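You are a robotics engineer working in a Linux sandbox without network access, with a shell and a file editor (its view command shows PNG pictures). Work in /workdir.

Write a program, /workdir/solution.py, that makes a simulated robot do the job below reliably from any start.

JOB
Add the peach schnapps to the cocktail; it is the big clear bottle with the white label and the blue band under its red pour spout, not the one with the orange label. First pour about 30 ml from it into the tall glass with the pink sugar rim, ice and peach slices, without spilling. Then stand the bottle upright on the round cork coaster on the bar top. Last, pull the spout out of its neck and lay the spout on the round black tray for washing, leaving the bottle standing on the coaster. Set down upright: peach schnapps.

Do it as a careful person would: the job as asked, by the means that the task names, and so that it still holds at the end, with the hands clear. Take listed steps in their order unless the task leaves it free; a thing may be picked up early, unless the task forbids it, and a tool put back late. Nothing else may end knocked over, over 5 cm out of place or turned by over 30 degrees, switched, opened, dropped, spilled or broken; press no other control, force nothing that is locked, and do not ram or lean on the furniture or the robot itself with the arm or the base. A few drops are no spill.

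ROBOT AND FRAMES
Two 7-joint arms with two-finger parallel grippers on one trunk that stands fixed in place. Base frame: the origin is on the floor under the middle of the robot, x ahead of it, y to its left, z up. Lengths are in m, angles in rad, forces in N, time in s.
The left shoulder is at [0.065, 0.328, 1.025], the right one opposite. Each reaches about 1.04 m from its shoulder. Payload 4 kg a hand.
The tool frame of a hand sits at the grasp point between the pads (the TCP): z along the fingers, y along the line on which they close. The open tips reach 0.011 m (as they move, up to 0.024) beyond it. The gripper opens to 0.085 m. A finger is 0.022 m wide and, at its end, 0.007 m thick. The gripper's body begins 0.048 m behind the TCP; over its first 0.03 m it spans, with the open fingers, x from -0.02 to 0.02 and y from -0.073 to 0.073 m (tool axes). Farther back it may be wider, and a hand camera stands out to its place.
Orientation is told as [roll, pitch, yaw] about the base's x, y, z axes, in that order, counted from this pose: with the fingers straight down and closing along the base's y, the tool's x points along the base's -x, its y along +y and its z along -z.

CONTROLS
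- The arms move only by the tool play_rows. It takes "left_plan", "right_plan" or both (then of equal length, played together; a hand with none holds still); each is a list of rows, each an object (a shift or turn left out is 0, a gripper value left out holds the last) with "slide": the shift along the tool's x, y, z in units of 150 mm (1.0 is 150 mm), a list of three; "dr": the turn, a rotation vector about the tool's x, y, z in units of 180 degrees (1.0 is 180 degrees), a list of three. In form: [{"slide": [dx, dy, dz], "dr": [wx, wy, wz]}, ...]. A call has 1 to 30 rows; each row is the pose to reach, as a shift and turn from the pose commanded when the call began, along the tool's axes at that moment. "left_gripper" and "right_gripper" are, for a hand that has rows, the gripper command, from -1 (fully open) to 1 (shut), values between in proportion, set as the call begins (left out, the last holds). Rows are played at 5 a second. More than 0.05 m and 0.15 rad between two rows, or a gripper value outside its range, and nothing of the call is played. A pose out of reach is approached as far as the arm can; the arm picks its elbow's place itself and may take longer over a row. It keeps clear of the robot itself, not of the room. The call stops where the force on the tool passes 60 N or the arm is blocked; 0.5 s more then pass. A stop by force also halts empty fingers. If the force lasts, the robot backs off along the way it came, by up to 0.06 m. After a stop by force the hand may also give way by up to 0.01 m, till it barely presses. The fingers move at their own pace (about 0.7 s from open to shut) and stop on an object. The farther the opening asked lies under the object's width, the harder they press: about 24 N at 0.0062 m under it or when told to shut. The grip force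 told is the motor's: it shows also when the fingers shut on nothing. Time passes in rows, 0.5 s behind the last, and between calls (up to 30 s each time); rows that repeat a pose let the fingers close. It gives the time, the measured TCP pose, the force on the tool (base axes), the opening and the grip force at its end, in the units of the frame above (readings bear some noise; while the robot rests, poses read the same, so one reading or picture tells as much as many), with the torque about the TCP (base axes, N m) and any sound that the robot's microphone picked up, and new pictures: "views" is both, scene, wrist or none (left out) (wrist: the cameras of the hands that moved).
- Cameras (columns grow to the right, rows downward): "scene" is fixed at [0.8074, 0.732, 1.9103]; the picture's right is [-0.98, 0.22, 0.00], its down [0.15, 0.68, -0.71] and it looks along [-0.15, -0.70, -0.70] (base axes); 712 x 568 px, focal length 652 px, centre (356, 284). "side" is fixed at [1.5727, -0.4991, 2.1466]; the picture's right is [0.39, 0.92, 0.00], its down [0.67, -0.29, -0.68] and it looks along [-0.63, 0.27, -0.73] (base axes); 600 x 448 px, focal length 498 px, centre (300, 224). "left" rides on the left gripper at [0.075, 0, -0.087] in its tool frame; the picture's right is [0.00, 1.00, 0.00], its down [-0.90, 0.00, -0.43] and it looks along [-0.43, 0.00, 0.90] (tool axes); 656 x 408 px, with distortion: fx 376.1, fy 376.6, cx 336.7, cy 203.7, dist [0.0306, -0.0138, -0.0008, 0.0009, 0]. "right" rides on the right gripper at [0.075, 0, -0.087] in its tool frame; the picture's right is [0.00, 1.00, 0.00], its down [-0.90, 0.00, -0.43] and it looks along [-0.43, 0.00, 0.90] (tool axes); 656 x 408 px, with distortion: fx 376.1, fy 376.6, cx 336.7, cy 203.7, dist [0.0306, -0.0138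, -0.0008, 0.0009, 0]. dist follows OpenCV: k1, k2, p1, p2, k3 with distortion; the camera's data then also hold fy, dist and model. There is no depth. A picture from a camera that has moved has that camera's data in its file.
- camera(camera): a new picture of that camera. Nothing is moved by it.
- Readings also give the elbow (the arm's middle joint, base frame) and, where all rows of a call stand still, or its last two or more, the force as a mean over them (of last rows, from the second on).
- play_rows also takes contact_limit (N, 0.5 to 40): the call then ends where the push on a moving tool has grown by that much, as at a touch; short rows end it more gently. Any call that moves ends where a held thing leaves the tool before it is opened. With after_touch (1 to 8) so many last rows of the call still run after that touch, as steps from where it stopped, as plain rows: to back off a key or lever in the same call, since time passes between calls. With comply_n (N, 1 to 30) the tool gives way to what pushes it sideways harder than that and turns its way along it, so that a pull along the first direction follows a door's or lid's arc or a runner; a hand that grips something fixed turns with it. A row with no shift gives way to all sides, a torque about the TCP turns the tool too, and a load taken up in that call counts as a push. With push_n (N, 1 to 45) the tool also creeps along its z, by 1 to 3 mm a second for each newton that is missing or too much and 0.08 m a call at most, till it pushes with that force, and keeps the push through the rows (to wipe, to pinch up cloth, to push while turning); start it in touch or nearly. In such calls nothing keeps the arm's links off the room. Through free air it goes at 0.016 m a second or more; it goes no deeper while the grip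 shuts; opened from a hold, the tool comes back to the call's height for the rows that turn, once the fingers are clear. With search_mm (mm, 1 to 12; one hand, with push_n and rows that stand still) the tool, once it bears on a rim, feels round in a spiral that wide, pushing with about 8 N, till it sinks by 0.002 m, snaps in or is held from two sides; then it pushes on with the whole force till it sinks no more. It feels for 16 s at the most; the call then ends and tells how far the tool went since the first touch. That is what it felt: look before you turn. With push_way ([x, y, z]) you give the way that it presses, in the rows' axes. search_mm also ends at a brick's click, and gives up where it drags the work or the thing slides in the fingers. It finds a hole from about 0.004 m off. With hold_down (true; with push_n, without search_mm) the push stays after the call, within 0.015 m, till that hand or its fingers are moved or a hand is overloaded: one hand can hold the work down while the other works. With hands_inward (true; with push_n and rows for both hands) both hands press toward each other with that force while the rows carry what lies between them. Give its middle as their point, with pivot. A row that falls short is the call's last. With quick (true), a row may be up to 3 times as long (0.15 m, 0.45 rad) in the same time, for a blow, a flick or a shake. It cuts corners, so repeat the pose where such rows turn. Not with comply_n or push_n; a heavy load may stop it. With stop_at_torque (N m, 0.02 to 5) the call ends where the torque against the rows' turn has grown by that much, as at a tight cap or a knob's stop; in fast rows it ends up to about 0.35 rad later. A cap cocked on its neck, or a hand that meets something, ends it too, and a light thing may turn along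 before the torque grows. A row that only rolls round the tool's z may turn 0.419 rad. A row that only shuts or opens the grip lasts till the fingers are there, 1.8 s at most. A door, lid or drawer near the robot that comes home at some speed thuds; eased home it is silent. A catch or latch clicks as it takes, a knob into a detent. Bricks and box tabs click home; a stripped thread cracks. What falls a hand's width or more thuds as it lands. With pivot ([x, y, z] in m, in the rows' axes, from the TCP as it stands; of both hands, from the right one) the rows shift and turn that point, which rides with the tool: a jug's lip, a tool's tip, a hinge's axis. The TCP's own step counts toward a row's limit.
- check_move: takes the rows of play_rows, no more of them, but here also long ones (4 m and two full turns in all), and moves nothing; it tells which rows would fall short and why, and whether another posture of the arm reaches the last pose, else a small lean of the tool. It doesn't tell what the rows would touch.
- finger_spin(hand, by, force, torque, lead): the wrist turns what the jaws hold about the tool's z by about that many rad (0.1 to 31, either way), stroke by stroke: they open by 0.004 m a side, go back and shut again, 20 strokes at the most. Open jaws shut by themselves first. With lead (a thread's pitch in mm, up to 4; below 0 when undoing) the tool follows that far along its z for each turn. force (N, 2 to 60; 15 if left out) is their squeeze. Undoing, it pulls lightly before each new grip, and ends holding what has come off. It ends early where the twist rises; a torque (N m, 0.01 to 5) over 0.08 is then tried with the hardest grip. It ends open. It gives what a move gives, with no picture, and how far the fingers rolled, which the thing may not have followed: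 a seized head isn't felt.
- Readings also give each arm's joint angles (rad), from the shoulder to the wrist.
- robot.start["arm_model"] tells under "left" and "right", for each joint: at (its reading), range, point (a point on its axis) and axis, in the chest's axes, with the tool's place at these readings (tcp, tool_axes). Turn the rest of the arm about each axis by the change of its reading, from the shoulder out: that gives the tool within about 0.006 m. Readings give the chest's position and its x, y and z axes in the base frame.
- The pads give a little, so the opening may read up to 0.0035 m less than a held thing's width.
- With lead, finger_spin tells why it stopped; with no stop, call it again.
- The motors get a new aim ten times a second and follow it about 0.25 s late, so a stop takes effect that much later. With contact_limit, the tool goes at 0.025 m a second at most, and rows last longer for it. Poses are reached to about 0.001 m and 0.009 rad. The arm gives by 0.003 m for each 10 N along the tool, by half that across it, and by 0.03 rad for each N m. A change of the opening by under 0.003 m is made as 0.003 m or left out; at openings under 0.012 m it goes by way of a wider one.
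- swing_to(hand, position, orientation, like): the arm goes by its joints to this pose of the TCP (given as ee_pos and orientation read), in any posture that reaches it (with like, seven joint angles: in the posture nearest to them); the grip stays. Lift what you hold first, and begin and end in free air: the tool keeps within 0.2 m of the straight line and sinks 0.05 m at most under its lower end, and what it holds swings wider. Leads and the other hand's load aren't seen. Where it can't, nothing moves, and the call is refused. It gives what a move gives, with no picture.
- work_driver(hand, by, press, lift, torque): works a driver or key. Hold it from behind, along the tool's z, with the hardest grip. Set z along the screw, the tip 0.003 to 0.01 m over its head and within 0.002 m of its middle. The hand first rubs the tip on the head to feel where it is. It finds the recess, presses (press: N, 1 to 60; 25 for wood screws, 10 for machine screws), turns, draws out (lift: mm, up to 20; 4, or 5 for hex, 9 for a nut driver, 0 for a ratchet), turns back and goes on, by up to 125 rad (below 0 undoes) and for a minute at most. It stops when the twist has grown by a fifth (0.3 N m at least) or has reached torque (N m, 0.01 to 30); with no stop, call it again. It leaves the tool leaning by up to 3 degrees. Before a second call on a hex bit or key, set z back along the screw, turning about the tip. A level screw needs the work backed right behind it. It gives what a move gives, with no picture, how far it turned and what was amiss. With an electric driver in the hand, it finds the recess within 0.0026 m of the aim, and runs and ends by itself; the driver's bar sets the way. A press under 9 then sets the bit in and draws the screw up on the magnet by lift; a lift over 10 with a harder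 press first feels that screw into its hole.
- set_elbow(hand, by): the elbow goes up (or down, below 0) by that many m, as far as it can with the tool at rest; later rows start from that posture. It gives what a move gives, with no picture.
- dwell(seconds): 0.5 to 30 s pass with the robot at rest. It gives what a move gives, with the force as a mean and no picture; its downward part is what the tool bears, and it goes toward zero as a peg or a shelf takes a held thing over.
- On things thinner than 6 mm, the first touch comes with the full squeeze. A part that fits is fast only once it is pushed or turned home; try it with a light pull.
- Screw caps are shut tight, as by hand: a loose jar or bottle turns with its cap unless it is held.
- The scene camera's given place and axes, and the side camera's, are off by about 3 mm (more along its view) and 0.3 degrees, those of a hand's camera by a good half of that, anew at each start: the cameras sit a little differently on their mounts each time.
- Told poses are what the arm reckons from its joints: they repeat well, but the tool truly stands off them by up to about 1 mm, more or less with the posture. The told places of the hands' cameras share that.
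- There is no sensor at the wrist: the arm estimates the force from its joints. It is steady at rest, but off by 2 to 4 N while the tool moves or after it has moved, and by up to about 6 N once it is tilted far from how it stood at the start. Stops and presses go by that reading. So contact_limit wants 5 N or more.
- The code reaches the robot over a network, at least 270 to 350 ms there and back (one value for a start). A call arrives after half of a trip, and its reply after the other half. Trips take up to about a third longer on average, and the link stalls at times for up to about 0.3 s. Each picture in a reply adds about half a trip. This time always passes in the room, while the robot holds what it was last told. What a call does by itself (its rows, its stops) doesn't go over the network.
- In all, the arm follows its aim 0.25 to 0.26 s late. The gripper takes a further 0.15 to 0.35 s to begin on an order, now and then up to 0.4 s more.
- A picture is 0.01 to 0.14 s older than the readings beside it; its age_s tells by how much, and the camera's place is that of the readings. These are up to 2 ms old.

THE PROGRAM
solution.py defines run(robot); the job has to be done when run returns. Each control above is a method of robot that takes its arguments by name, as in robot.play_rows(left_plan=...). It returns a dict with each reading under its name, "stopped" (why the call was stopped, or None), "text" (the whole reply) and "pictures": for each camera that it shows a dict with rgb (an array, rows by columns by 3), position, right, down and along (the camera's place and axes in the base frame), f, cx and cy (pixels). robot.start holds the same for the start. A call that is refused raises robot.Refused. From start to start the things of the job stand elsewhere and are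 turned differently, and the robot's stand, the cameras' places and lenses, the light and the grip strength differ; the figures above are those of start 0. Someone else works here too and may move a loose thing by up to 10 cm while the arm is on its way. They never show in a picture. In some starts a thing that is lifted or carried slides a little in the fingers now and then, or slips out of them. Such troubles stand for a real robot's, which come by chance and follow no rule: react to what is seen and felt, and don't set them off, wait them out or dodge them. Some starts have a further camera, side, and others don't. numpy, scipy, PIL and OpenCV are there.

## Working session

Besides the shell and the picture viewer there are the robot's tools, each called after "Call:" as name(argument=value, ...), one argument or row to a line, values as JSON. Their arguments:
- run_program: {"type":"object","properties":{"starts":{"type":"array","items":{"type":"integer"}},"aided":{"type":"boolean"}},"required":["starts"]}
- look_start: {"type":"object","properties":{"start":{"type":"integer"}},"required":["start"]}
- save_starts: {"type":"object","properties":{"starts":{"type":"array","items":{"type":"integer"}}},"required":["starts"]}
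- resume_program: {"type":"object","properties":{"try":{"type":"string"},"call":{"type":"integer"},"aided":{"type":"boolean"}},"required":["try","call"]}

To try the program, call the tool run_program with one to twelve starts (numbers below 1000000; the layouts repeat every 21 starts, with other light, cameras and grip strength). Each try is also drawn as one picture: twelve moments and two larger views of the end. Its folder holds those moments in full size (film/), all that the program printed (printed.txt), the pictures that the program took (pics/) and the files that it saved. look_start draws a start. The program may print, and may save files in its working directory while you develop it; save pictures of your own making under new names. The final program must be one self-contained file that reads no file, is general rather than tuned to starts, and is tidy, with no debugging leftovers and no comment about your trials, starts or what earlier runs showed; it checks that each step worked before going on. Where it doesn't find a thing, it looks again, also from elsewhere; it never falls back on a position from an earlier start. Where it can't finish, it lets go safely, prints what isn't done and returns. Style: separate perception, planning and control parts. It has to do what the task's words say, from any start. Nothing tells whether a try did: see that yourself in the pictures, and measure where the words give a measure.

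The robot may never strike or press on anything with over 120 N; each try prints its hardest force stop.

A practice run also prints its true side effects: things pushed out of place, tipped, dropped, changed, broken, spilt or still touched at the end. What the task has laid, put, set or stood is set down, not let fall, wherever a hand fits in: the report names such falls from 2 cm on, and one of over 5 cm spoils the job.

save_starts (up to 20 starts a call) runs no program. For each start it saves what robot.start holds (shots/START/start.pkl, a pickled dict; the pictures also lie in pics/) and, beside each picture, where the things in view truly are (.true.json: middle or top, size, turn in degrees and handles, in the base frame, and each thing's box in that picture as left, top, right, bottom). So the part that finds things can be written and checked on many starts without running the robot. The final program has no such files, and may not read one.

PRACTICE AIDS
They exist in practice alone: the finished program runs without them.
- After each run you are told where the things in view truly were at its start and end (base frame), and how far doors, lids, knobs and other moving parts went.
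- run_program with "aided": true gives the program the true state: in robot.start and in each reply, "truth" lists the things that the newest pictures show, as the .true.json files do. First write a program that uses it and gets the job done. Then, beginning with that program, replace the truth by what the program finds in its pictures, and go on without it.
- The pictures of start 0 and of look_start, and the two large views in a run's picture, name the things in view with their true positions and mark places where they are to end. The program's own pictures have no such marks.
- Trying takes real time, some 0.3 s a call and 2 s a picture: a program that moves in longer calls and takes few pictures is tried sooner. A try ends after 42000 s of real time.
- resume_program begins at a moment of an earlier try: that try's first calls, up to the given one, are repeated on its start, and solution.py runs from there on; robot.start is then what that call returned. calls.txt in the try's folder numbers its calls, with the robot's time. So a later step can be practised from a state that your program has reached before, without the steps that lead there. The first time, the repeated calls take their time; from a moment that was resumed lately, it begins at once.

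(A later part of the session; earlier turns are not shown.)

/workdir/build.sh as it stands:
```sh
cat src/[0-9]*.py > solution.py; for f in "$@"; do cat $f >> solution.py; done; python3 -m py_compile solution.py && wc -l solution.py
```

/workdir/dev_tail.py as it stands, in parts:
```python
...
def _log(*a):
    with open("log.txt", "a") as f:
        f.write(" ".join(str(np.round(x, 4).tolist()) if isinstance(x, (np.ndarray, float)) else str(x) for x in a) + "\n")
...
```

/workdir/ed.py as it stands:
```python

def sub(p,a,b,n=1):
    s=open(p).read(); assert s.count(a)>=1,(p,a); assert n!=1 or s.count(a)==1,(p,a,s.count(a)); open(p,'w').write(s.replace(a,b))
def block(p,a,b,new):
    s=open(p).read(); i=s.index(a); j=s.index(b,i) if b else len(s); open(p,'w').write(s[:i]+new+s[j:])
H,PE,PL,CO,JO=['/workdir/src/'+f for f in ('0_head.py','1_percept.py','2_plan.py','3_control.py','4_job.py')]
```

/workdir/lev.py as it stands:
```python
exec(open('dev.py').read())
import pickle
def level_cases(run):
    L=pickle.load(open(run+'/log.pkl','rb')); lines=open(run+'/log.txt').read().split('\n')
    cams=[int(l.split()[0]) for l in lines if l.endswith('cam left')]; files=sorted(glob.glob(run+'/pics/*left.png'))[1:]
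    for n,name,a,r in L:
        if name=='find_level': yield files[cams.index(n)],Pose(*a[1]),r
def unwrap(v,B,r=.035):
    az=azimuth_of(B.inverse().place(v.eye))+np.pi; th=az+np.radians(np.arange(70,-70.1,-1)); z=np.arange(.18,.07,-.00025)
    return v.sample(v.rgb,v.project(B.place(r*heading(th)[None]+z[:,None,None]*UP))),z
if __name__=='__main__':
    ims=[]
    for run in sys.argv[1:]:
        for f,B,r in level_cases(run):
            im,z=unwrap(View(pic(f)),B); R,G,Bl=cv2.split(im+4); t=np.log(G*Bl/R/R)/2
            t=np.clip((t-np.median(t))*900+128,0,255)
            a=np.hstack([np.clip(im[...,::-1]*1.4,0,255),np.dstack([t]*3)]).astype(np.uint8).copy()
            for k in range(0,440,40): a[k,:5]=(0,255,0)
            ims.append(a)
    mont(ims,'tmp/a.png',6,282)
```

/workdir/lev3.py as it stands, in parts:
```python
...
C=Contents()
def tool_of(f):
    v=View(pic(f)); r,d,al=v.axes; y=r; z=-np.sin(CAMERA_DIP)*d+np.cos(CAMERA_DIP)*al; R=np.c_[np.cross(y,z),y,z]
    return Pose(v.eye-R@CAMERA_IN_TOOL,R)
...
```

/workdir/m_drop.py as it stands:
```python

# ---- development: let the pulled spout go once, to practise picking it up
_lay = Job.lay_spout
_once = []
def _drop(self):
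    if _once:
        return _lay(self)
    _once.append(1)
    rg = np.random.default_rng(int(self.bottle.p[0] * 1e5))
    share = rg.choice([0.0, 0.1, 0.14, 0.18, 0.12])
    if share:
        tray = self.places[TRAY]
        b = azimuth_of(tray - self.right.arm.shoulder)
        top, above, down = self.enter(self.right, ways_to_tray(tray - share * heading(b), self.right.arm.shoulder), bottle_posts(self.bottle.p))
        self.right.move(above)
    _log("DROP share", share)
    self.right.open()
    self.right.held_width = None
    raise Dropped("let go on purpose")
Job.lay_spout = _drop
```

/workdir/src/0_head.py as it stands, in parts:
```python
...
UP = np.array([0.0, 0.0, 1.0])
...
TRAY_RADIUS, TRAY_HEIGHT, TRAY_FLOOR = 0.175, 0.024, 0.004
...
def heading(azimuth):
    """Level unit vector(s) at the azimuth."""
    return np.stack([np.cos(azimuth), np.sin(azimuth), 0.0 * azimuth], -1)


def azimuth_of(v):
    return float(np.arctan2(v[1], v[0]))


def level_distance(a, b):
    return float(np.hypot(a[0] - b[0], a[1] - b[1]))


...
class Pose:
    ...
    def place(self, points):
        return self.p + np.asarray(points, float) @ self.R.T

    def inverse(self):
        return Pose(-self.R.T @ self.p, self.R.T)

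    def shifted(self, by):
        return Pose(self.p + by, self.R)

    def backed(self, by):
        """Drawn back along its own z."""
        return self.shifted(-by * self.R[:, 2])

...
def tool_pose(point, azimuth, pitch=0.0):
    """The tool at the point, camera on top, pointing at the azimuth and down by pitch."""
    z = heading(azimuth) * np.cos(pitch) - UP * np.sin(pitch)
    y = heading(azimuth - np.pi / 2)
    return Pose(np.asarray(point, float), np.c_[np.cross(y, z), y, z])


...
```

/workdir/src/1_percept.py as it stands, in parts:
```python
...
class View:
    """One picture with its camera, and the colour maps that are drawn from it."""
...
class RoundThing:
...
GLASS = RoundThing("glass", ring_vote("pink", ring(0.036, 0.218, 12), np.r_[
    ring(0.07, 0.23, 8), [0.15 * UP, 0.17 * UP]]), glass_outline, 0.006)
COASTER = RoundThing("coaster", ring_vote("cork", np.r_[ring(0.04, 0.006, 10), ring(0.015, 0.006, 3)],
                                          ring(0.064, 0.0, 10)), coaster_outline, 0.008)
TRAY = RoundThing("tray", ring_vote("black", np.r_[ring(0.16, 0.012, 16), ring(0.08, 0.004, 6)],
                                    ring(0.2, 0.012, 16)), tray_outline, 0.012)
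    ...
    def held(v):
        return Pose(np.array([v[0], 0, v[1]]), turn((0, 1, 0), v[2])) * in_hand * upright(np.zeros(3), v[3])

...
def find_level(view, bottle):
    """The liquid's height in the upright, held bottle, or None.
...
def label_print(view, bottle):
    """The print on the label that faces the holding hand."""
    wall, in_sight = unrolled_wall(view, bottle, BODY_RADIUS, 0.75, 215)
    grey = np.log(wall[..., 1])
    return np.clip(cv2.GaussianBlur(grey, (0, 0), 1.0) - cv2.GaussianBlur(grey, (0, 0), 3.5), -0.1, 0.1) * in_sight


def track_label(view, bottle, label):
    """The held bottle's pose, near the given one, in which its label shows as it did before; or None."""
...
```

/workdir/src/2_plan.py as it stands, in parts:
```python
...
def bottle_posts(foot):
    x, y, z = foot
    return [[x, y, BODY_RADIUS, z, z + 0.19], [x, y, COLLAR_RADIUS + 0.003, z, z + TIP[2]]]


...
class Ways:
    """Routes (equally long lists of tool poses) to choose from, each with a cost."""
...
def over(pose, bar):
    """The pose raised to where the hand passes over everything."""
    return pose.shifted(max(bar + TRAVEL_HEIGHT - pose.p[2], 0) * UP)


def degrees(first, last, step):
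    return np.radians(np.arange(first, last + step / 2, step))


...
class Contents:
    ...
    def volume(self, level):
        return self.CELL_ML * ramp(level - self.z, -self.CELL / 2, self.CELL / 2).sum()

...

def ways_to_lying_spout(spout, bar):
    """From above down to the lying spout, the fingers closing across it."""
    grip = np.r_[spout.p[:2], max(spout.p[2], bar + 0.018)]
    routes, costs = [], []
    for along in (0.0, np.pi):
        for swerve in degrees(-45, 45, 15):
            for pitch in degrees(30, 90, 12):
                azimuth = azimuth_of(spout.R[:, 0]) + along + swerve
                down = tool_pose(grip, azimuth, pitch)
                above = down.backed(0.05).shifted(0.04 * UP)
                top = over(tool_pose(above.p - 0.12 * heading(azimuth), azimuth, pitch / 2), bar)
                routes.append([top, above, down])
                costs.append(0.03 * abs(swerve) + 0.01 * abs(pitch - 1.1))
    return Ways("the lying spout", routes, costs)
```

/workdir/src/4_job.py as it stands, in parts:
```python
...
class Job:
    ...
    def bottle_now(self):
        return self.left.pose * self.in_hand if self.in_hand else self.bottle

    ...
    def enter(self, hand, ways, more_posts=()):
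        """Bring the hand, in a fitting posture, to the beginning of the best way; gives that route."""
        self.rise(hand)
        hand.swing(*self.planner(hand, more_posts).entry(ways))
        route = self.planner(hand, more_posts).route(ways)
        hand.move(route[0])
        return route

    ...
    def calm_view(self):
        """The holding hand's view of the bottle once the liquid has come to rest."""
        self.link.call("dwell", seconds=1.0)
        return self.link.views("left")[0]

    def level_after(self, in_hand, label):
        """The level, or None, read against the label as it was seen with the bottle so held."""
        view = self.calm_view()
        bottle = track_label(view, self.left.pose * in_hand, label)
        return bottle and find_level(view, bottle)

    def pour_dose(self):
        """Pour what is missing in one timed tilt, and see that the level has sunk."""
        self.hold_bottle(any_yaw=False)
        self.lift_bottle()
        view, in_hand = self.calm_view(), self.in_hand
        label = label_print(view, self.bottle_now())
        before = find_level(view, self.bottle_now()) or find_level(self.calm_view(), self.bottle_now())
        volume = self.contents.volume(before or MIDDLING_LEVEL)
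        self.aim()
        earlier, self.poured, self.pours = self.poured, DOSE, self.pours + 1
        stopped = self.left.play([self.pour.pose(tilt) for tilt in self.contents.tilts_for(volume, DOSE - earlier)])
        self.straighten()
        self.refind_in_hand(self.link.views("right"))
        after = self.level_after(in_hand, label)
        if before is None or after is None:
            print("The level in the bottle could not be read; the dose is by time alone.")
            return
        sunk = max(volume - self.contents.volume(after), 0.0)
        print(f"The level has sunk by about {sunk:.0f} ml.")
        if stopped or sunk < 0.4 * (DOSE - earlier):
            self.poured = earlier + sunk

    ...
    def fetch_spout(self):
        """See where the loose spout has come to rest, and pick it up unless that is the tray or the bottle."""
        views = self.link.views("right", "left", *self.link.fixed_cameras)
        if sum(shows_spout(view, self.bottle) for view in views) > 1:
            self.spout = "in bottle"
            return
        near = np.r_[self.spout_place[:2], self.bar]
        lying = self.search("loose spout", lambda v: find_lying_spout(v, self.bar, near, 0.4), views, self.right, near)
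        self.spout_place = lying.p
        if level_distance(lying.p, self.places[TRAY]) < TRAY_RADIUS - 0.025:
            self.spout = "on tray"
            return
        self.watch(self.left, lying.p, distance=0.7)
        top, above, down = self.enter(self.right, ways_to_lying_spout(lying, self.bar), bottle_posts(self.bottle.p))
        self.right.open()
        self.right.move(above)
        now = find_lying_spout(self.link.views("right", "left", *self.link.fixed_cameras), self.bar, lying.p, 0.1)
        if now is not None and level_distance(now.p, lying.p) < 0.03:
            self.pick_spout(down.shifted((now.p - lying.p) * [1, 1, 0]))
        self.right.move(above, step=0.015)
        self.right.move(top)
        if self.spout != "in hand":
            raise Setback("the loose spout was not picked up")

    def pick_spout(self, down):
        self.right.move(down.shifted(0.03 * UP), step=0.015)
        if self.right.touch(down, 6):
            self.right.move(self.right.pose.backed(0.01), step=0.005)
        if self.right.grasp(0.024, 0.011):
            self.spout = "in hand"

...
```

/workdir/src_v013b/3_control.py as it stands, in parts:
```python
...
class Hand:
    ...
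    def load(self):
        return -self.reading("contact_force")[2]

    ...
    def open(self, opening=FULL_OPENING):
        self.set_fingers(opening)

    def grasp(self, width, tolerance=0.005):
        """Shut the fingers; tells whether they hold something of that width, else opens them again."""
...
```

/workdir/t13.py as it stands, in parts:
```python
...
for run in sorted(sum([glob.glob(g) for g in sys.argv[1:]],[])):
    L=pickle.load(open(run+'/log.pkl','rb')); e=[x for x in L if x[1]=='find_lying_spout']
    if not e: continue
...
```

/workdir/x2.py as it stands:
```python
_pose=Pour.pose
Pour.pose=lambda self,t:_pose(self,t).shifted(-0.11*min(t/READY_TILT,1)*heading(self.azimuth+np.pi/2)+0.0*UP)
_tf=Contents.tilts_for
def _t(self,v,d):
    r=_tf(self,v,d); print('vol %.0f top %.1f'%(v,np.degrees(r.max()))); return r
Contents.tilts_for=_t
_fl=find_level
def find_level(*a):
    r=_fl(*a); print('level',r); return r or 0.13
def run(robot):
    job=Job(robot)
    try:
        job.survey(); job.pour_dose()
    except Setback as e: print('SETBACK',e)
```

View /workdir/tmp/o.png

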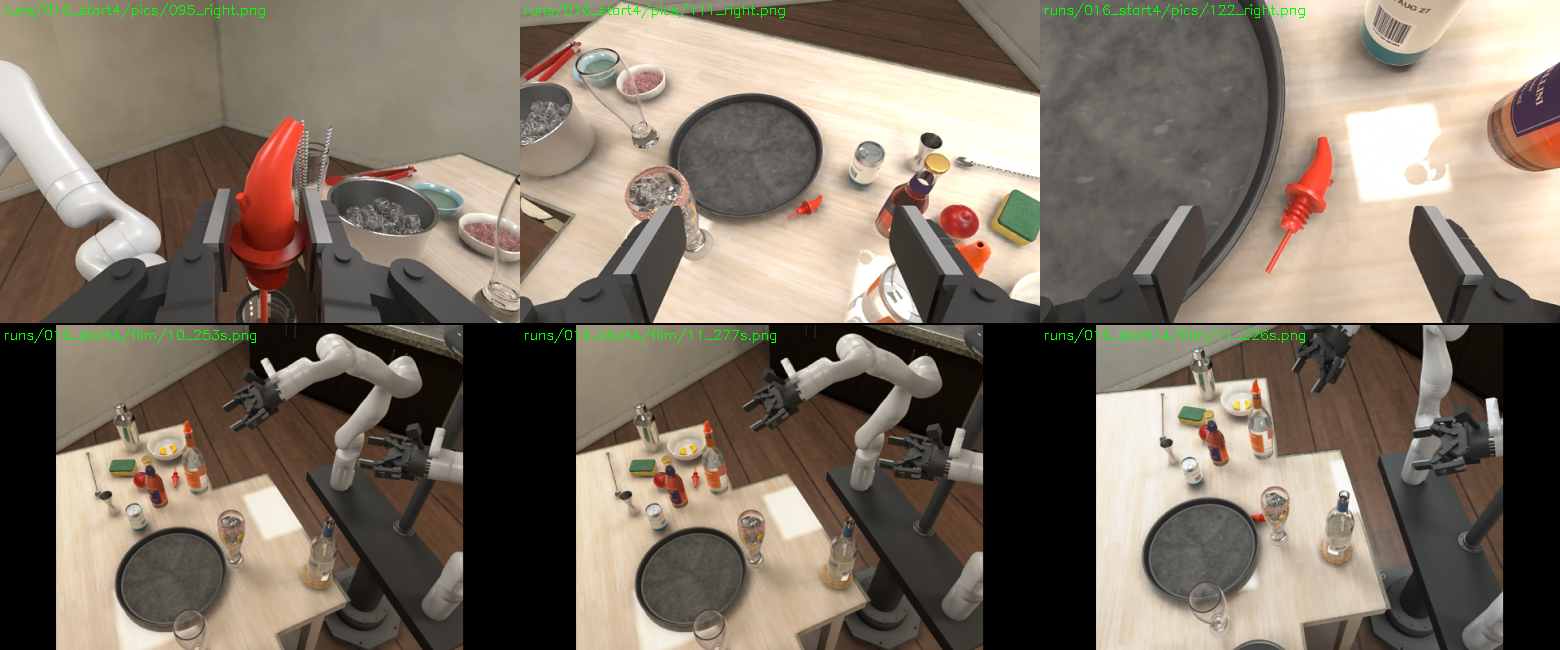

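```bash
cd /workdir && python3 - <<'E'
from ed import *
block(PL,"def ways_to_lying_spout",None,'''PICKING_OPENING = 0.055


def ways_to_lying_spout(spout, tray):
    """From above down to the lying spout, the fingers closing across it and not about the tray's rim."""
    bar = tray[2]
    grip = np.r_[spout.p[:2], max(spout.p[2], bar + 0.018)]
    outward = heading(azimuth_of(grip - tray))
    routes, costs = [], []
    for along in (0.0, np.pi):
        for swerve in degrees(-45, 45, 15):
            for pitch in degrees(30, 90, 12):
                azimuth = azimuth_of(spout.R[:, 0]) + along + swerve
                down = tool_pose(grip, azimuth, pitch)
                tips = down.place([[0, side * PICKING_OPENING / 2, 0.015] for side in (1, -1)])
                overlap = max(TRAY_RADIUS + 0.01 - min(level_distance(tip, tray) for tip in tips), 0.0)
                down = down.shifted(min(overlap, 0.01) * outward)
                above = down.backed(0.05).shifted(0.04 * UP)
                top = over(tool_pose(above.p - 0.12 * heading(azimuth), azimuth, pitch / 2), bar)
                routes.append([top, above, down])
                costs.append(0.03 * abs(swerve) + 0.01 * abs(pitch - 1.1) + 3 * max(overlap - 0.008, 0.0))
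    return Ways("the lying spout", routes, costs)
''')
sub(JO,'''        top, above, down = self.enter(self.right, ways_to_lying_spout(lying, self.bar), bottle_posts(self.bottle.p))
        self.right.open()
''','''        ways = ways_to_lying_spout(lying, self.places[TRAY])
        top, above, down = self.enter(self.right, ways, bottle_posts(self.bottle.p))
        self.right.open(PICKING_OPENING)
''')
sub(JO,"self.right.grasp(0.024, 0.011)","self.right.grasp(0.025, 0.008)")
E
for s in 2 10 5; do grep -A200 DROP runs/016_start$s/log.txt | grep -E "o 0.0[0-3]" | head -1 | sed 's/ q \[[^]]*\]//' | cut -c1-150; done
grep -E "find_level|track_label|fit_held" runs/016_start4/log.txt runs/016_start5/log.txt runs/014_start76/log.txt | cut -c1-120
```

```text
99 play_ r 4 t 188.9 [0.6648, -0.1907, 0.9715] e 1.386 F [0.0, -0.4, 5.0] o 0.0299 41.6   
100 play_ r 4 t 189.1 [0.7108, -0.2041, 0.9692] e 1.331 F [-2.6, -0.9, 5.4] o 0.0299 27.1   
99 play_ r 4 t 190.5 [0.8001, -0.0836, 0.971] e 1.3159 F [-1.3, -0.4, 6.1] o 0.0272 28.4   
runs/016_start4/log.txt:  > fit_held_bottle [-0.1227, 0.0, 0.0003] axis [1.0, -0.0002, 0.0036] spout [-0.0006, -0.9933, 
runs/016_start4/log.txt:  > find_level 0.1522
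runs/016_start4/log.txt:  > fit_held_bottle [-0.122, 0.0, 0.0013] axis [1.0, -0.0002, -0.002] spout [0.0001, -0.9931, 0.
runs/016_start4/log.txt:  > fit_held_bottle [-0.1304, 0.0, 0.002] axis [1.0, -0.0002, -0.0061] spout [0.0006, -0.992, 0.
runs/016_start4/log.txt:  > fit_held_bottle [-0.1362, 0.0, 0.0057] axis [0.9994, -0.0002, -0.0353] spout [0.0043, -0.991
runs/016_start4/log.txt:  > track_label None
runs/016_start4/log.txt:  > fit_held_bottle [-0.1362, 0.0, 0.0071] axis [0.9991, -0.0002, -0.0433] spout [0.0055, -0.991
runs/016_start4/log.txt:  > fit_held_bottle [-0.1231, 0.0, 0.0015] axis [1.0, 0.0002, -0.0092] spout [0.0014, -0.99, 0.1
runs/016_start5/log.txt:  > fit_held_bottle [-0.1196, 0.0, -0.0008] axis [1.0, 0.0012, 0.0052] spout [0.0006, -0.9947, 0
runs/016_start5/log.txt:  > find_level 0.125
runs/016_start5/log.txt:  > fit_held_bottle [-0.1183, 0.0, -0.0002] axis [1.0, 0.0012, 0.0076] spout [0.0005, -0.9963, 0
runs/016_start5/log.txt:  > fit_held_bottle [-0.1217, 0.0, 0.0008] axis [1.0, 0.0012, -0.0001] spout [0.0012, -0.9968, 0
runs/016_start5/log.txt:  > fit_held_bottle [-0.121, 0.0, 0.0018] axis [1.0, 0.0012, -0.0041] spout [0.0015, -0.9972, 0.
runs/016_start5/log.txt:  > track_label None
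runs/016_start5/log.txt:  > fit_held_bottle [-0.1235, 0.0, 0.0009] axis [1.0, 0.0012, 0.0061] spout [0.0007, -0.9973, 0.
runs/016_start5/log.txt:  > fit_held_bottle [-0.1209, 0.0, 0.0007] axis [1.0, -0.0002, -0.0006] spout [-0.0001, -0.9972,
runs/014_start76/log.txt:  > fit_held_bottle [-0.1212, 0.0, 0.0007] axis [1.0, 0.0036, -0.0007] spout [0.0035, -0.9943, 
runs/014_start76/log.txt:  > find_level 0.1332
runs/014_start76/log.txt:  > fit_held_bottle [-0.1215, 0.0, 0.0017] axis [1.0, 0.0036, -0.0038] spout [0.003, -0.99, -0.
runs/014_start76/log.txt:  > fit_held_bottle [-0.1286, 0.0, 0.0033] axis [0.9999, 0.0036, -0.0143] spout [0.0013, -0.987
runs/014_start76/log.txt:  > fit_held_bottle [-0.1341, 0.0, 0.0017] axis [1.0, 0.0036, 0.0025] spout [0.004, -0.9837, -0
runs/014_start76/log.txt:  > track_label None
runs/014_start76/log.txt:  > fit_held_bottle [-0.1358, 0.0, 0.0023] axis [1.0, 0.0036, -0.0009] spout [0.0034, -0.9794, 
runs/014_start76/log.txt:  > fit_held_bottle [-0.1241, 0.0, 0.0016] axis [1.0, -0.0002, -0.0076] spout [-0.0019, -0.9754
```

```bash
cd /workdir && cat lev3.py
```

```text
exec(open('lev.py').read().split("if __name__")[0])
C=Contents()
def tool_of(f):
    v=View(pic(f)); r,d,al=v.axes; y=r; z=-np.sin(CAMERA_DIP)*d+np.cos(CAMERA_DIP)*al; R=np.c_[np.cross(y,z),y,z]
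    return Pose(v.eye-R@CAMERA_IN_TOOL,R)
_mm=cv2.minMaxLoc; S=[]
def mm(x): r=_mm(x); S.append(r[1]); return r
cv2.minMaxLoc=mm
for run in sys.argv[1:]:
    lines=open(run+'/log.txt').read().split('\n')
    cams=[int(l.split()[0]) for l in lines if l.endswith('cam left')]; files=sorted(glob.glob(run+'/pics/*left.png'))[1:]
    fs=[files[cams.index(int(l.split()[0])+1)] for l in lines if ' dwell ' in l][-2:]
    if len(fs)<2: continue
    B1=[B for f,B,r in level_cases(run) if f==fs[0]][0]; f1,f2=fs; v1,v2=View(pic(f1)),View(pic(f2))
    B=tool_of(f2)*(tool_of(f1).inverse()*B1); S.clear()
    B2=track_label(v2,B,label_print(v1,B1)); l1=find_level(v1,B1); l2=B2 and find_level(v2,B2)
    print(run[5:],'match %.2f'%max(S),'shift',B2 and np.round(1000*tool_of(f2).R.T@(B2.p-B.p),1),'level',l1 and round(l1,4),'ml',l1 and l2 and round(C.volume(l1)-C.volume(l2)))
```

```bash
cd /workdir && cat > lev5.py <<'E'
src3=open('lev3.py').read()
exec(src3.split("for run in")[0])
rows=[]
for run in sys.argv[1:]:
    lines=open(run+'/log.txt').read().split('\n')
    cams=[int(l.split()[0]) for l in lines if l.endswith('cam left')]; files=sorted(glob.glob(run+'/pics/*left.png'))[1:]
    fs=[files[cams.index(int(l.split()[0])+1)] for l in lines if ' dwell ' in l][-2:]
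    B1=[B for f,B,r in level_cases(run) if f==fs[0]][0]; f1,f2=fs; v1,v2=View(pic(f1)),View(pic(f2))
    B=tool_of(f2)*(tool_of(f1).inverse()*B1)
    g=lambda x:cv2.resize(cv2.cvtColor(((x*5+.5).clip(0,1)*255).astype(np.uint8),cv2.COLOR_GRAY2BGR),(161,300))
    r=lambda v:cv2.resize(v.rgb.astype(np.uint8)[...,::-1],(482,300))
    rows.append(np.hstack([r(v1),r(v2),g(label_print(v1,B1)),g(label_print(v2,B))]))
cv2.imwrite('tmp/o.png',np.vstack(rows))
E
python3 lev5.py runs/016_start4 runs/016_start5 runs/014_start76
```

```text
(no output)
```

View /workdir/tmp/o.png

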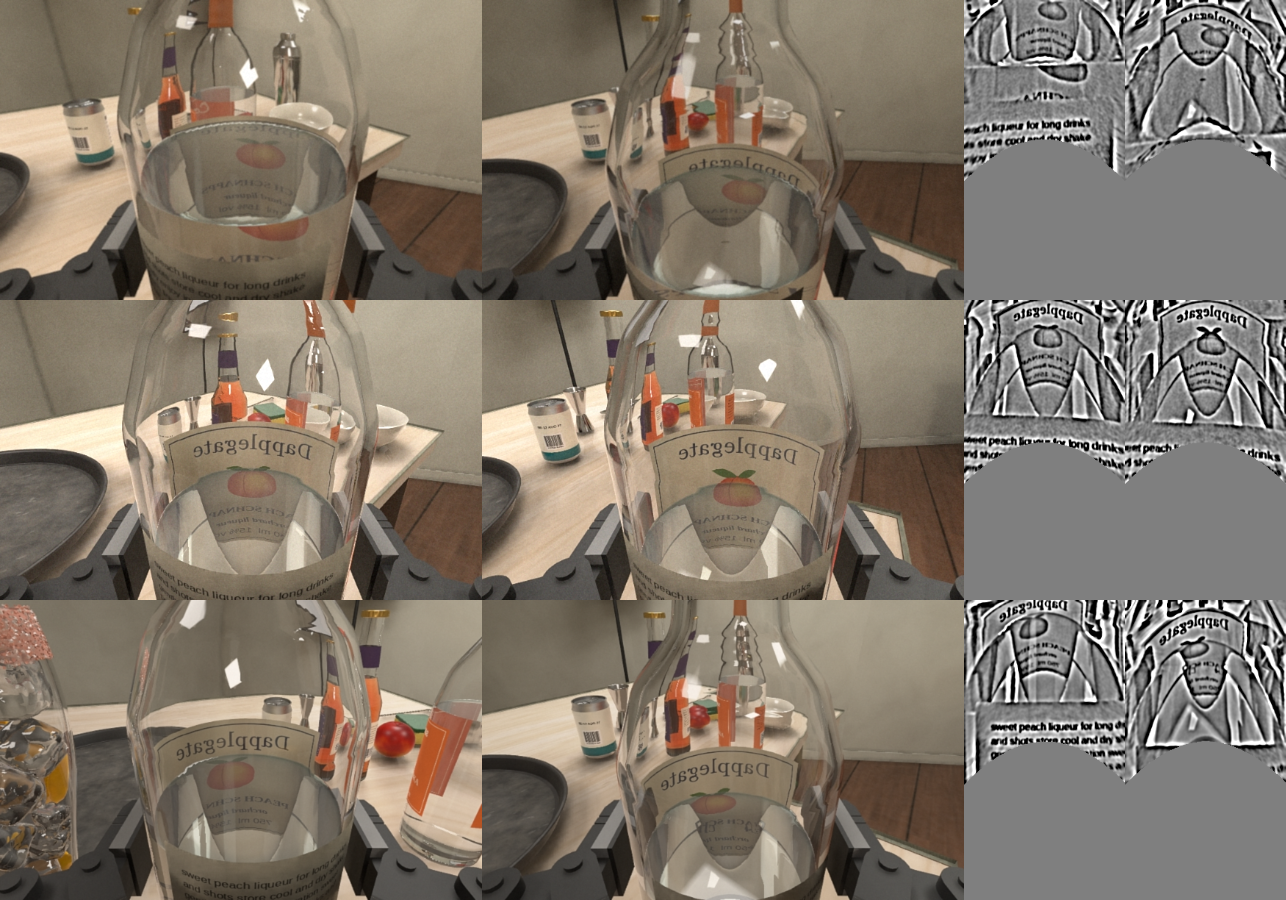

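```bash
cd /workdir && cat > lev6.py <<'E'
src3=open('lev3.py').read()
exec(src3.split("for run in")[0])
import pickle
out=[]
for run in sys.argv[1:]:
    lines=open(run+'/log.txt').read().split('\n')
    cams=[int(l.split()[0]) for l in lines if l.endswith('cam left')]; files=sorted(glob.glob(run+'/pics/*left.png'))[1:]
    dw=[int(l.split()[0]) for l in lines if ' dwell ' in l][-2:]
    if len(dw)<2: continue
    f1,f2=[files[cams.index(d+1)] for d in dw]
    L=[x for x in pickle.load(open(run+'/log.pkl','rb')) if x[1]=='fit_held_bottle' and x[3] is not None]
    ih=[Pose(*[x for x in L if x[0]<d][-1][3]) for d in dw]
    l1=find_level(View(pic(f1)),tool_of(f1)*ih[0]); l2=find_level(View(pic(f2)),tool_of(f2)*ih[1])
    out.append((run[5:].replace('_start',':'),l1 and l2 and round(C.volume(l1)-C.volume(l2))))
print(out); v=[x for _,x in out if x]; print(np.mean(v),np.std(v),min(v),max(v))
E
python3 lev6.py runs/013* runs/014* runs/015* runs/016*
```

```text
[('013:52', 33), ('013:53', 36), ('013:54', 30), ('013:56', 36), ('013:57', 33), ('013:58', 40), ('013:59', 25), ('013:60', 25), ('013:61', 22), ('013:62', 38), ('013:69', 37), ('014:63', 55), ('014:72', 33), ('014:75', 41), ('014:76', 38), ('014:78', 35), ('014:80', 40), ('014:81', 28), ('014:82', 32), ('014:83', 31), ('014:97', 39), ('015:10', 41), ('015:14', 37), ('015:2', 38), ('015:3', 23), ('015:4', 37), ('016:10', 52), ('016:14', 37), ('016:2', 40), ('016:3', 36), ('016:4', 45), ('016:5', 45)]
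36.1875 7.238946314899704 22 55
```

```bash
cd /workdir && python3 - <<'E'
from ed import *
sub(JO,'''        """The level, or None, read against the label as it was seen with the bottle so held."""
        view = self.calm_view()
        bottle = track_label(view, self.left.pose * in_hand, label)
        return bottle and find_level(view, bottle)
''','''        """The level, or None; if it can be, read against the label as it was seen with the bottle so held."""
        view = self.calm_view()
        return find_level(view, track_label(view, self.left.pose * in_hand, label) or self.bottle_now())
''')
sub(JO,'''        after = self.level_after(in_hand, label)
''','''        after = self.level_after(in_hand, label) or self.level_after(in_hand, label)
''')
E
bash build.sh dev_tail.py x2.py
```

```text
1742 solution.py
```

Call:
run_program(
  starts=[63,10,80,4,76],
)

```text
start 63: the program ran to its end; ended at 114 s after 59 calls; force stops 0; side effects: spilled 30 ml or g; schnapps is still touched; something was spilt; picture: runs/017_start63/film.png
truly, at the start (base frame, m): peach schnapps bottle middle [0.511, -0.035, 1.091], turned -34.0 degrees; sugar-rimmed glass middle [0.694, -0.012, 1.058], turned 90.0 degrees; coaster middle [0.545, 0.209, 0.948], turned 98.0 degrees; round tray middle [0.983, -0.001, 0.957], turned -90.0 degrees; peach vodka bottle middle [0.71, -0.368, 1.088], turned 114.0 degrees; pour spout middle [0.511, -0.035, 1.252], turned -34.0 degrees; pour spout middle [0.71, -0.368, 1.246], turned 114.0 degrees; ice cube middle [0.722, 0.412, 0.995], turned 94.0 degrees; ice cube middle [0.741, 0.451, 0.993], turned 103.0 degrees; ice cube middle [0.754, 0.417, 0.994], turned -135.0 degrees; ice cube middle [0.775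, 0.446, 0.989], turned 149.0 degrees; ice bucket middle [0.785, 0.41, 1.005], turned 90.0 degrees; paper straw middle [0.728, 0.588, 1.053], turned -132.0 degrees; ice cube middle [0.79, 0.424, 1.006], turned 156.0 degrees; paper straw middle [0.722, 0.599, 1.053], turned -165.0 degrees; ice cube middle [0.674, -0.007, 1.14], turned 84.0 degrees
truly, at the end (base frame, m): peach schnapps bottle middle [0.59, -0.158, 1.122], turned 50.0 degrees; sugar-rimmed glass middle [0.694, -0.012, 1.058], turned 90.0 degrees; coaster middle [0.545, 0.209, 0.948], turned 98.0 degrees; round tray middle [0.983, -0.001, 0.957], turned -90.0 degrees; ice cube middle [0.701, -0.026, 1.138], turned 88.0 degrees; ice cube middle [0.674, -0.007, 1.14], turned 84.0 degrees; pour spout middle [0.588, -0.161, 1.283], turned 50.0 degrees; ice cube middle [0.687, 0.001, 1.166], turned 97.0 degrees; ice cube middle [0.704, 0.003, 1.138], turned 84.0 degrees; peach vodka bottle middle [0.71, -0.368, 1.088], turned 114.0 degrees; pour spout middle [0.71, -0.368, 1.246], turned 114.0 degrees; peach bellini bottle middle [0.865, -0.355, 1.058], turned 120.0 degrees; twist-off cap middle [0.865, -0.355, 1.171], turned 120.0 degrees; scored flap middle [0.95, -0.262, 1.04], turned to 0.0 degrees (shut 0.0, open 80.0); ring pull middle [0.958, -0.283, 1.042], turned to -0.0 degrees (shut 0.0, open 85.0); lemon-lime soda can middle [0.955, -0.275, 0.994], turned 110.0 degrees
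truly, parts that move: scored flap turns from 0 (shut) to 80 (open) degrees: 0 at the start, 0 to 0 on the way, 0 at the end; ring pull turns from 0 (shut) to 85 (open) degrees: -0 at the start, -0 to -0 on the way, -0 at the end
level 0.13349999999999995
vol 488 top 118.0
level 0.12449999999999994
The level has sunk by about 35 ml.

start 10: the program ran to its end; ended at 125 s after 62 calls; force stops 0; side effects: spilled 30 ml or g; schnapps is still touched; something was spilt; picture: runs/017_start10/film.png
truly, at the start (base frame, m): peach schnapps bottle middle [0.462, -0.226, 1.091], turned -14.0 degrees; sugar-rimmed glass middle [0.644, 0.038, 1.058], turned 90.0 degrees; coaster middle [0.473, 0.018, 0.948], turned 109.0 degrees; round tray middle [0.965, 0.045, 0.957], turned 86.0 degrees; pour spout middle [0.462, -0.226, 1.252], turned -14.0 degrees; peach vodka bottle middle [0.66, -0.318, 1.088], turned 114.0 degrees; pour spout middle [0.66, -0.318, 1.246], turned 114.0 degrees; ice cube middle [0.691, 0.501, 0.993], turned 103.0 degrees; ice cube middle [0.637, 0.051, 1.166], turned 97.0 degrees; ice bucket middle [0.735, 0.46, 1.005], turned 90.0 degrees; ice cube middle [0.651, 0.024, 1.139], turned 88.0 degrees; peach slice middle [0.698, -0.57, 0.958], turned -90.0 degrees; paper straw middle [0.678, 0.638, 1.053], turned -132.0 degrees; twist-off cap middle [0.815, -0.305, 1.171], turned 120.0 degrees; peach bowl middle [0.72, -0.57, 0.973], turned 90.0 degrees
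truly, at the end (base frame, m): peach schnapps bottle middle [0.52, -0.084, 1.119], turned 37.0 degrees; sugar-rimmed glass middle [0.644, 0.038, 1.058], turned 90.0 degrees; coaster middle [0.473, 0.018, 0.948], turned 109.0 degrees; round tray middle [0.965, 0.045, 0.957], turned 86.0 degrees; ice cube middle [0.651, 0.024, 1.138], turned 88.0 degrees; pour spout middle [0.519, -0.083, 1.28], turned 37.0 degrees; ice cube middle [0.637, 0.051, 1.166], turned 97.0 degrees; ice cube middle [0.654, 0.053, 1.138], turned 84.0 degrees; peach vodka bottle middle [0.66, -0.318, 1.088], turned 114.0 degrees; pour spout middle [0.66, -0.318, 1.246], turned 114.0 degrees; peach bellini bottle middle [0.815, -0.305, 1.058], turned 120.0 degrees; twist-off cap middle [0.815, -0.305, 1.171], turned 120.0 degrees; scored flap middle [0.9, -0.212, 1.04], turned to 0.0 degrees (shut 0.0, open 80.0); ring pull middle [0.908, -0.233, 1.042], turned to -0.0 degrees (shut 0.0, open 85.0); lemon-lime soda can middle [0.905, -0.225, 0.994], turned 110.0 degrees
truly, parts that move: scored flap turns from 0 (shut) to 80 (open) degrees: 0 at the start, 0 to 0 on the way, 0 at the end; ring pull turns from 0 (shut) to 85 (open) degrees: -0 at the start, -0 to -0 on the way, -0 at the end
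level 0.13274999999999995
vol 485 top 118.3
level 0.12324999999999994
The level has sunk by about 37 ml.

start 80: the program ran to its end; ended at 94 s after 48 calls; force stops 0; side effects: spilled 31 ml or g; schnapps is still touched; something was spilt; picture: runs/017_start80/film.png
truly, at the start (base frame, m): peach schnapps bottle middle [0.513, -0.11, 1.091], turned -12.0 degrees; sugar-rimmed glass middle [0.644, -0.062, 1.058], turned 90.0 degrees; coaster middle [0.432, 0.144, 0.948], turned 9.0 degrees; round tray middle [0.88, -0.06, 0.957], turned 90.0 degrees; pour spout middle [0.513, -0.11, 1.252], turned -12.0 degrees; peach vodka bottle middle [0.66, -0.418, 1.088], turned 114.0 degrees; pour spout middle [0.66, -0.418, 1.246], turned 114.0 degrees; ice cube middle [0.672, 0.362, 0.995], turned 94.0 degrees; ice cube middle [0.691, 0.401, 0.993], turned 103.0 degrees; ice cube middle [0.704, 0.367, 0.994], turned -135.0 degrees; ice cube middle [0.714, 0.337, 0.993], turned 106.0 degrees; paper straw middle [0.678, 0.538, 1.053], turned -132.0 degrees; paper straw middle [0.672, 0.549, 1.053], turned -165.0 degrees; ice cube middle [0.624, -0.057, 1.14], turned 84.0 degrees; ice cube middle [0.651, -0.076, 1.139], turned 88.0 degrees; ice cube middle [0.735, 0.31, 1.012], turned 84.0 degrees
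truly, at the end (base frame, m): peach schnapps bottle middle [0.499, -0.159, 1.121], turned 19.0 degrees; sugar-rimmed glass middle [0.644, -0.062, 1.058], turned 90.0 degrees; coaster middle [0.432, 0.144, 0.948], turned 9.0 degrees; round tray middle [0.88, -0.06, 0.957], turned 90.0 degrees; ice cube middle [0.624, -0.057, 1.14], turned 84.0 degrees; ice cube middle [0.651, -0.076, 1.138], turned 88.0 degrees; pour spout middle [0.499, -0.16, 1.282], turned 19.0 degrees; ice cube middle [0.637, -0.049, 1.166], turned 97.0 degrees; ice cube middle [0.654, -0.047, 1.138], turned 84.0 degrees; pour spout middle [0.66, -0.418, 1.246], turned 114.0 degrees; peach vodka bottle middle [0.66, -0.418, 1.088], turned 114.0 degrees; twist-off cap middle [0.815, -0.405, 1.171], turned 120.0 degrees; peach bellini bottle middle [0.815, -0.405, 1.058], turned 120.0 degrees; scored flap middle [0.9, -0.312, 1.04], turned to 0.0 degrees (shut 0.0, open 80.0); ring pull middle [0.908, -0.333, 1.042], turned to -0.0 degrees (shut 0.0, open 85.0); lemon-lime soda can middle [0.905, -0.325, 0.994], turned 110.0 degrees
truly, parts that move: scored flap turns from 0 (shut) to 80 (open) degrees: 0 at the start, 0 to 0 on the way, 0 at the end; ring pull turns from 0 (shut) to 85 (open) degrees: -0 at the start, -0 to -0 on the way, -0 at the end
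level 0.14449999999999996
vol 531 top 113.9
level 0.13649999999999995
The level has sunk by about 31 ml.

start 4: the program ran to its end; ended at 118 s after 50 calls; force stops 0; side effects: spilled 31 ml or g; schnapps is still touched; something was spilt; picture: runs/017_start4/film.png
truly, at the start (base frame, m): peach schnapps bottle middle [0.534, -0.259, 1.091], turned -31.0 degrees; sugar-rimmed glass middle [0.694, -0.012, 1.058], turned 90.0 degrees; coaster middle [0.464, 0.142, 0.948], turned 123.0 degrees; round tray middle [0.93, -0.01, 0.957], turned 90.0 degrees; pour spout middle [0.534, -0.259, 1.252], turned -31.0 degrees; peach vodka bottle middle [0.71, -0.368, 1.088], turned 114.0 degrees; pour spout middle [0.71, -0.368, 1.246], turned 114.0 degrees; ice cube middle [0.722, 0.412, 0.995], turned 94.0 degrees; ice cube middle [0.741, 0.451, 0.993], turned 103.0 degrees; ice cube middle [0.754, 0.417, 0.994], turned -135.0 degrees; ice cube middle [0.764, 0.387, 0.993], turned 106.0 degrees; ice cube middle [0.785, 0.36, 1.012], turned 84.0 degrees; ice cube middle [0.775, 0.446, 0.989], turned 149.0 degrees; ice bucket middle [0.785, 0.41, 1.005], turned 90.0 degrees; paper straw middle [0.728, 0.588, 1.053], turned -132.0 degrees; ice cube middle [0.79, 0.424, 1.006], turned 156.0 degrees
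truly, at the end (base frame, m): peach schnapps bottle middle [0.554, -0.112, 1.117], turned 50.0 degrees; sugar-rimmed glass middle [0.694, -0.012, 1.058], turned 90.0 degrees; coaster middle [0.464, 0.142, 0.948], turned 123.0 degrees; round tray middle [0.93, -0.01, 0.957], turned 90.0 degrees; ice cube middle [0.674, -0.007, 1.14], turned 84.0 degrees; pour spout middle [0.553, -0.111, 1.279], turned 50.0 degrees; ice cube middle [0.701, -0.026, 1.138], turned 88.0 degrees; ice cube middle [0.687, 0.001, 1.166], turned 97.0 degrees; ice cube middle [0.704, 0.003, 1.138], turned 84.0 degrees; pour spout middle [0.71, -0.368, 1.246], turned 114.0 degrees; peach vodka bottle middle [0.71, -0.368, 1.088], turned 114.0 degrees; twist-off cap middle [0.865, -0.355, 1.171], turned 120.0 degrees; peach bellini bottle middle [0.865, -0.355, 1.058], turned 120.0 degrees; scored flap middle [0.95, -0.262, 1.04], turned to 0.0 degrees (shut 0.0, open 80.0); ring pull middle [0.958, -0.283, 1.042], turned to -0.0 degrees (shut 0.0, open 85.0); lemon-lime soda can middle [0.955, -0.275, 0.994], turned 110.0 degrees
truly, parts that move: scored flap turns from 0 (shut) to 80 (open) degrees: 0 at the start, 0 to 0 on the way, 0 at the end; ring pull turns from 0 (shut) to 85 (open) degrees: -0 at the start, -0 to -0 on the way, -0 at the end
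level 0.15249999999999997
vol 562 top 111.4
level 0.14124999999999996
The level has sunk by about 44 ml.

start 76: the program ran to its end; ended at 121 s after 56 calls; force stops 0; side effects: spilled 31 ml or g; schnapps is still touched; something was spilt; picture: runs/017_start76/film.png
truly, at the start (base frame, m): peach schnapps bottle middle [0.629, -0.179, 1.091], turned -171.0 degrees; sugar-rimmed glass middle [0.694, -0.062, 1.058], turned 90.0 degrees; coaster middle [0.508, 0.039, 0.948], turned -128.0 degrees; round tray middle [0.93, -0.06, 0.957], turned 90.0 degrees; pour spout middle [0.629, -0.179, 1.252], turned -171.0 degrees; peach vodka bottle middle [0.71, -0.418, 1.088], turned 114.0 degrees; pour spout middle [0.71, -0.418, 1.246], turned 114.0 degrees; ice cube middle [0.722, 0.362, 0.995], turned 94.0 degrees; ice cube middle [0.735, 0.316, 1.001], turned 48.0 degrees; ice cube middle [0.731, 0.33, 0.976], turned 106.0 degrees; ice cube middle [0.741, 0.401, 0.993], turned 103.0 degrees; ice cube middle [0.735, 0.392, 0.965], turned 69.0 degrees; ice cube middle [0.754, 0.367, 0.994], turned -135.0 degrees; ice cube middle [0.761, 0.303, 0.992], turned 108.0 degrees; ice cube middle [0.764, 0.337, 0.993], turned 106.0 degrees; paper straw middle [0.722, 0.549, 1.053], turned -165.0 degrees
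truly, at the end (base frame, m): peach schnapps bottle middle [0.556, -0.159, 1.126], turned 49.0 degrees; sugar-rimmed glass middle [0.694, -0.062, 1.058], turned 90.0 degrees; coaster middle [0.508, 0.039, 0.948], turned -128.0 degrees; round tray middle [0.93, -0.06, 0.957], turned 90.0 degrees; ice cube middle [0.701, -0.076, 1.138], turned 88.0 degrees; ice cube middle [0.687, -0.049, 1.166], turned 97.0 degrees; pour spout middle [0.559, -0.164, 1.287], turned 49.0 degrees; ice cube middle [0.704, -0.047, 1.138], turned 84.0 degrees; pour spout middle [0.71, -0.418, 1.246], turned 114.0 degrees; peach vodka bottle middle [0.71, -0.418, 1.088], turned 114.0 degrees; peach bellini bottle middle [0.865, -0.405, 1.058], turned 120.0 degrees; twist-off cap middle [0.865, -0.405, 1.171], turned 120.0 degrees; scored flap middle [0.95, -0.312, 1.04], turned to 0.0 degrees (shut 0.0, open 80.0); ring pull middle [0.958, -0.333, 1.042], turned to -0.0 degrees (shut 0.0, open 85.0); lemon-lime soda can middle [0.955, -0.325, 0.994], turned 110.0 degrees
truly, parts that move: scored flap turns from 0 (shut) to 80 (open) degrees: 0 at the start, 0 to 0 on the way, 0 at the end; ring pull turns from 0 (shut) to 85 (open) degrees: -0 at the start, -0 to -0 on the way, -0 at the end
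level 0.13349999999999995
vol 488 top 118.0
level 0.12449999999999994
The level has sunk by about 35 ml.
```

```bash
cd /workdir; cat > m_move.py <<'E'

# ---- development: falsify remembered places, as if things had been moved after the last look
_RAD = {"B": .04, GLASS: .04, COASTER: .05, TRAY: .175}
def _false(job, k, rg):
    all_ = dict(job.places, B=job.bottle.p)
    for _ in range(500):
        d = heading(rg.uniform(0, 7)) * rg.uniform(.06, .1)
        p = all_[k] + d
        if p[0] > .42 and all(level_distance(p, o) > _RAD[k] + _RAD[m] + .03 for m, o in all_.items() if m != k) and level_distance(p, job.other_bottle) > _RAD[k] + .08:
            _log("FALSE", getattr(k, "name", k), d)
            return d
    return np.zeros(3)
_survey, _aim, _refind, _soc, _lay = Job.survey, Job.aim, Job.refind, Job.stand_on_coaster, Job.lay_spout
_st = {}
def _s(self):
    _survey(self)
    _st["rg"] = np.random.default_rng(int(self.bottle.p[0] * 1e5))
    self.bottle = self.bottle.shifted(_false(self, "B", _st["rg"]))
def _a(self):
    if "a" not in _st:
        _st["a"] = _st["skip"] = 1
        self.places[GLASS] = self.places[GLASS] + _false(self, GLASS, _st["rg"])
    _aim(self)
def _r(self, thing, views, hand):
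    return 0.0 if _st.pop("skip", 0) else _refind(self, thing, views, hand)
def _c(self):
    if "c" not in _st:
        _st["c"] = 1
        self.places[COASTER] = self.places[COASTER] + _false(self, COASTER, _st["rg"])
    _soc(self)
def _l(self):
    if "l" not in _st:
        _st["l"] = _st["skip"] = 1
        self.places[TRAY] = self.places[TRAY] + _false(self, TRAY, _st["rg"])
    _lay(self)
Job.survey, Job.aim, Job.refind, Job.stand_on_coaster, Job.lay_spout = _s, _a, _r, _c, _l
E
bash build.sh dev_tail.py m_move.py
```

```text
1764 solution.py
```

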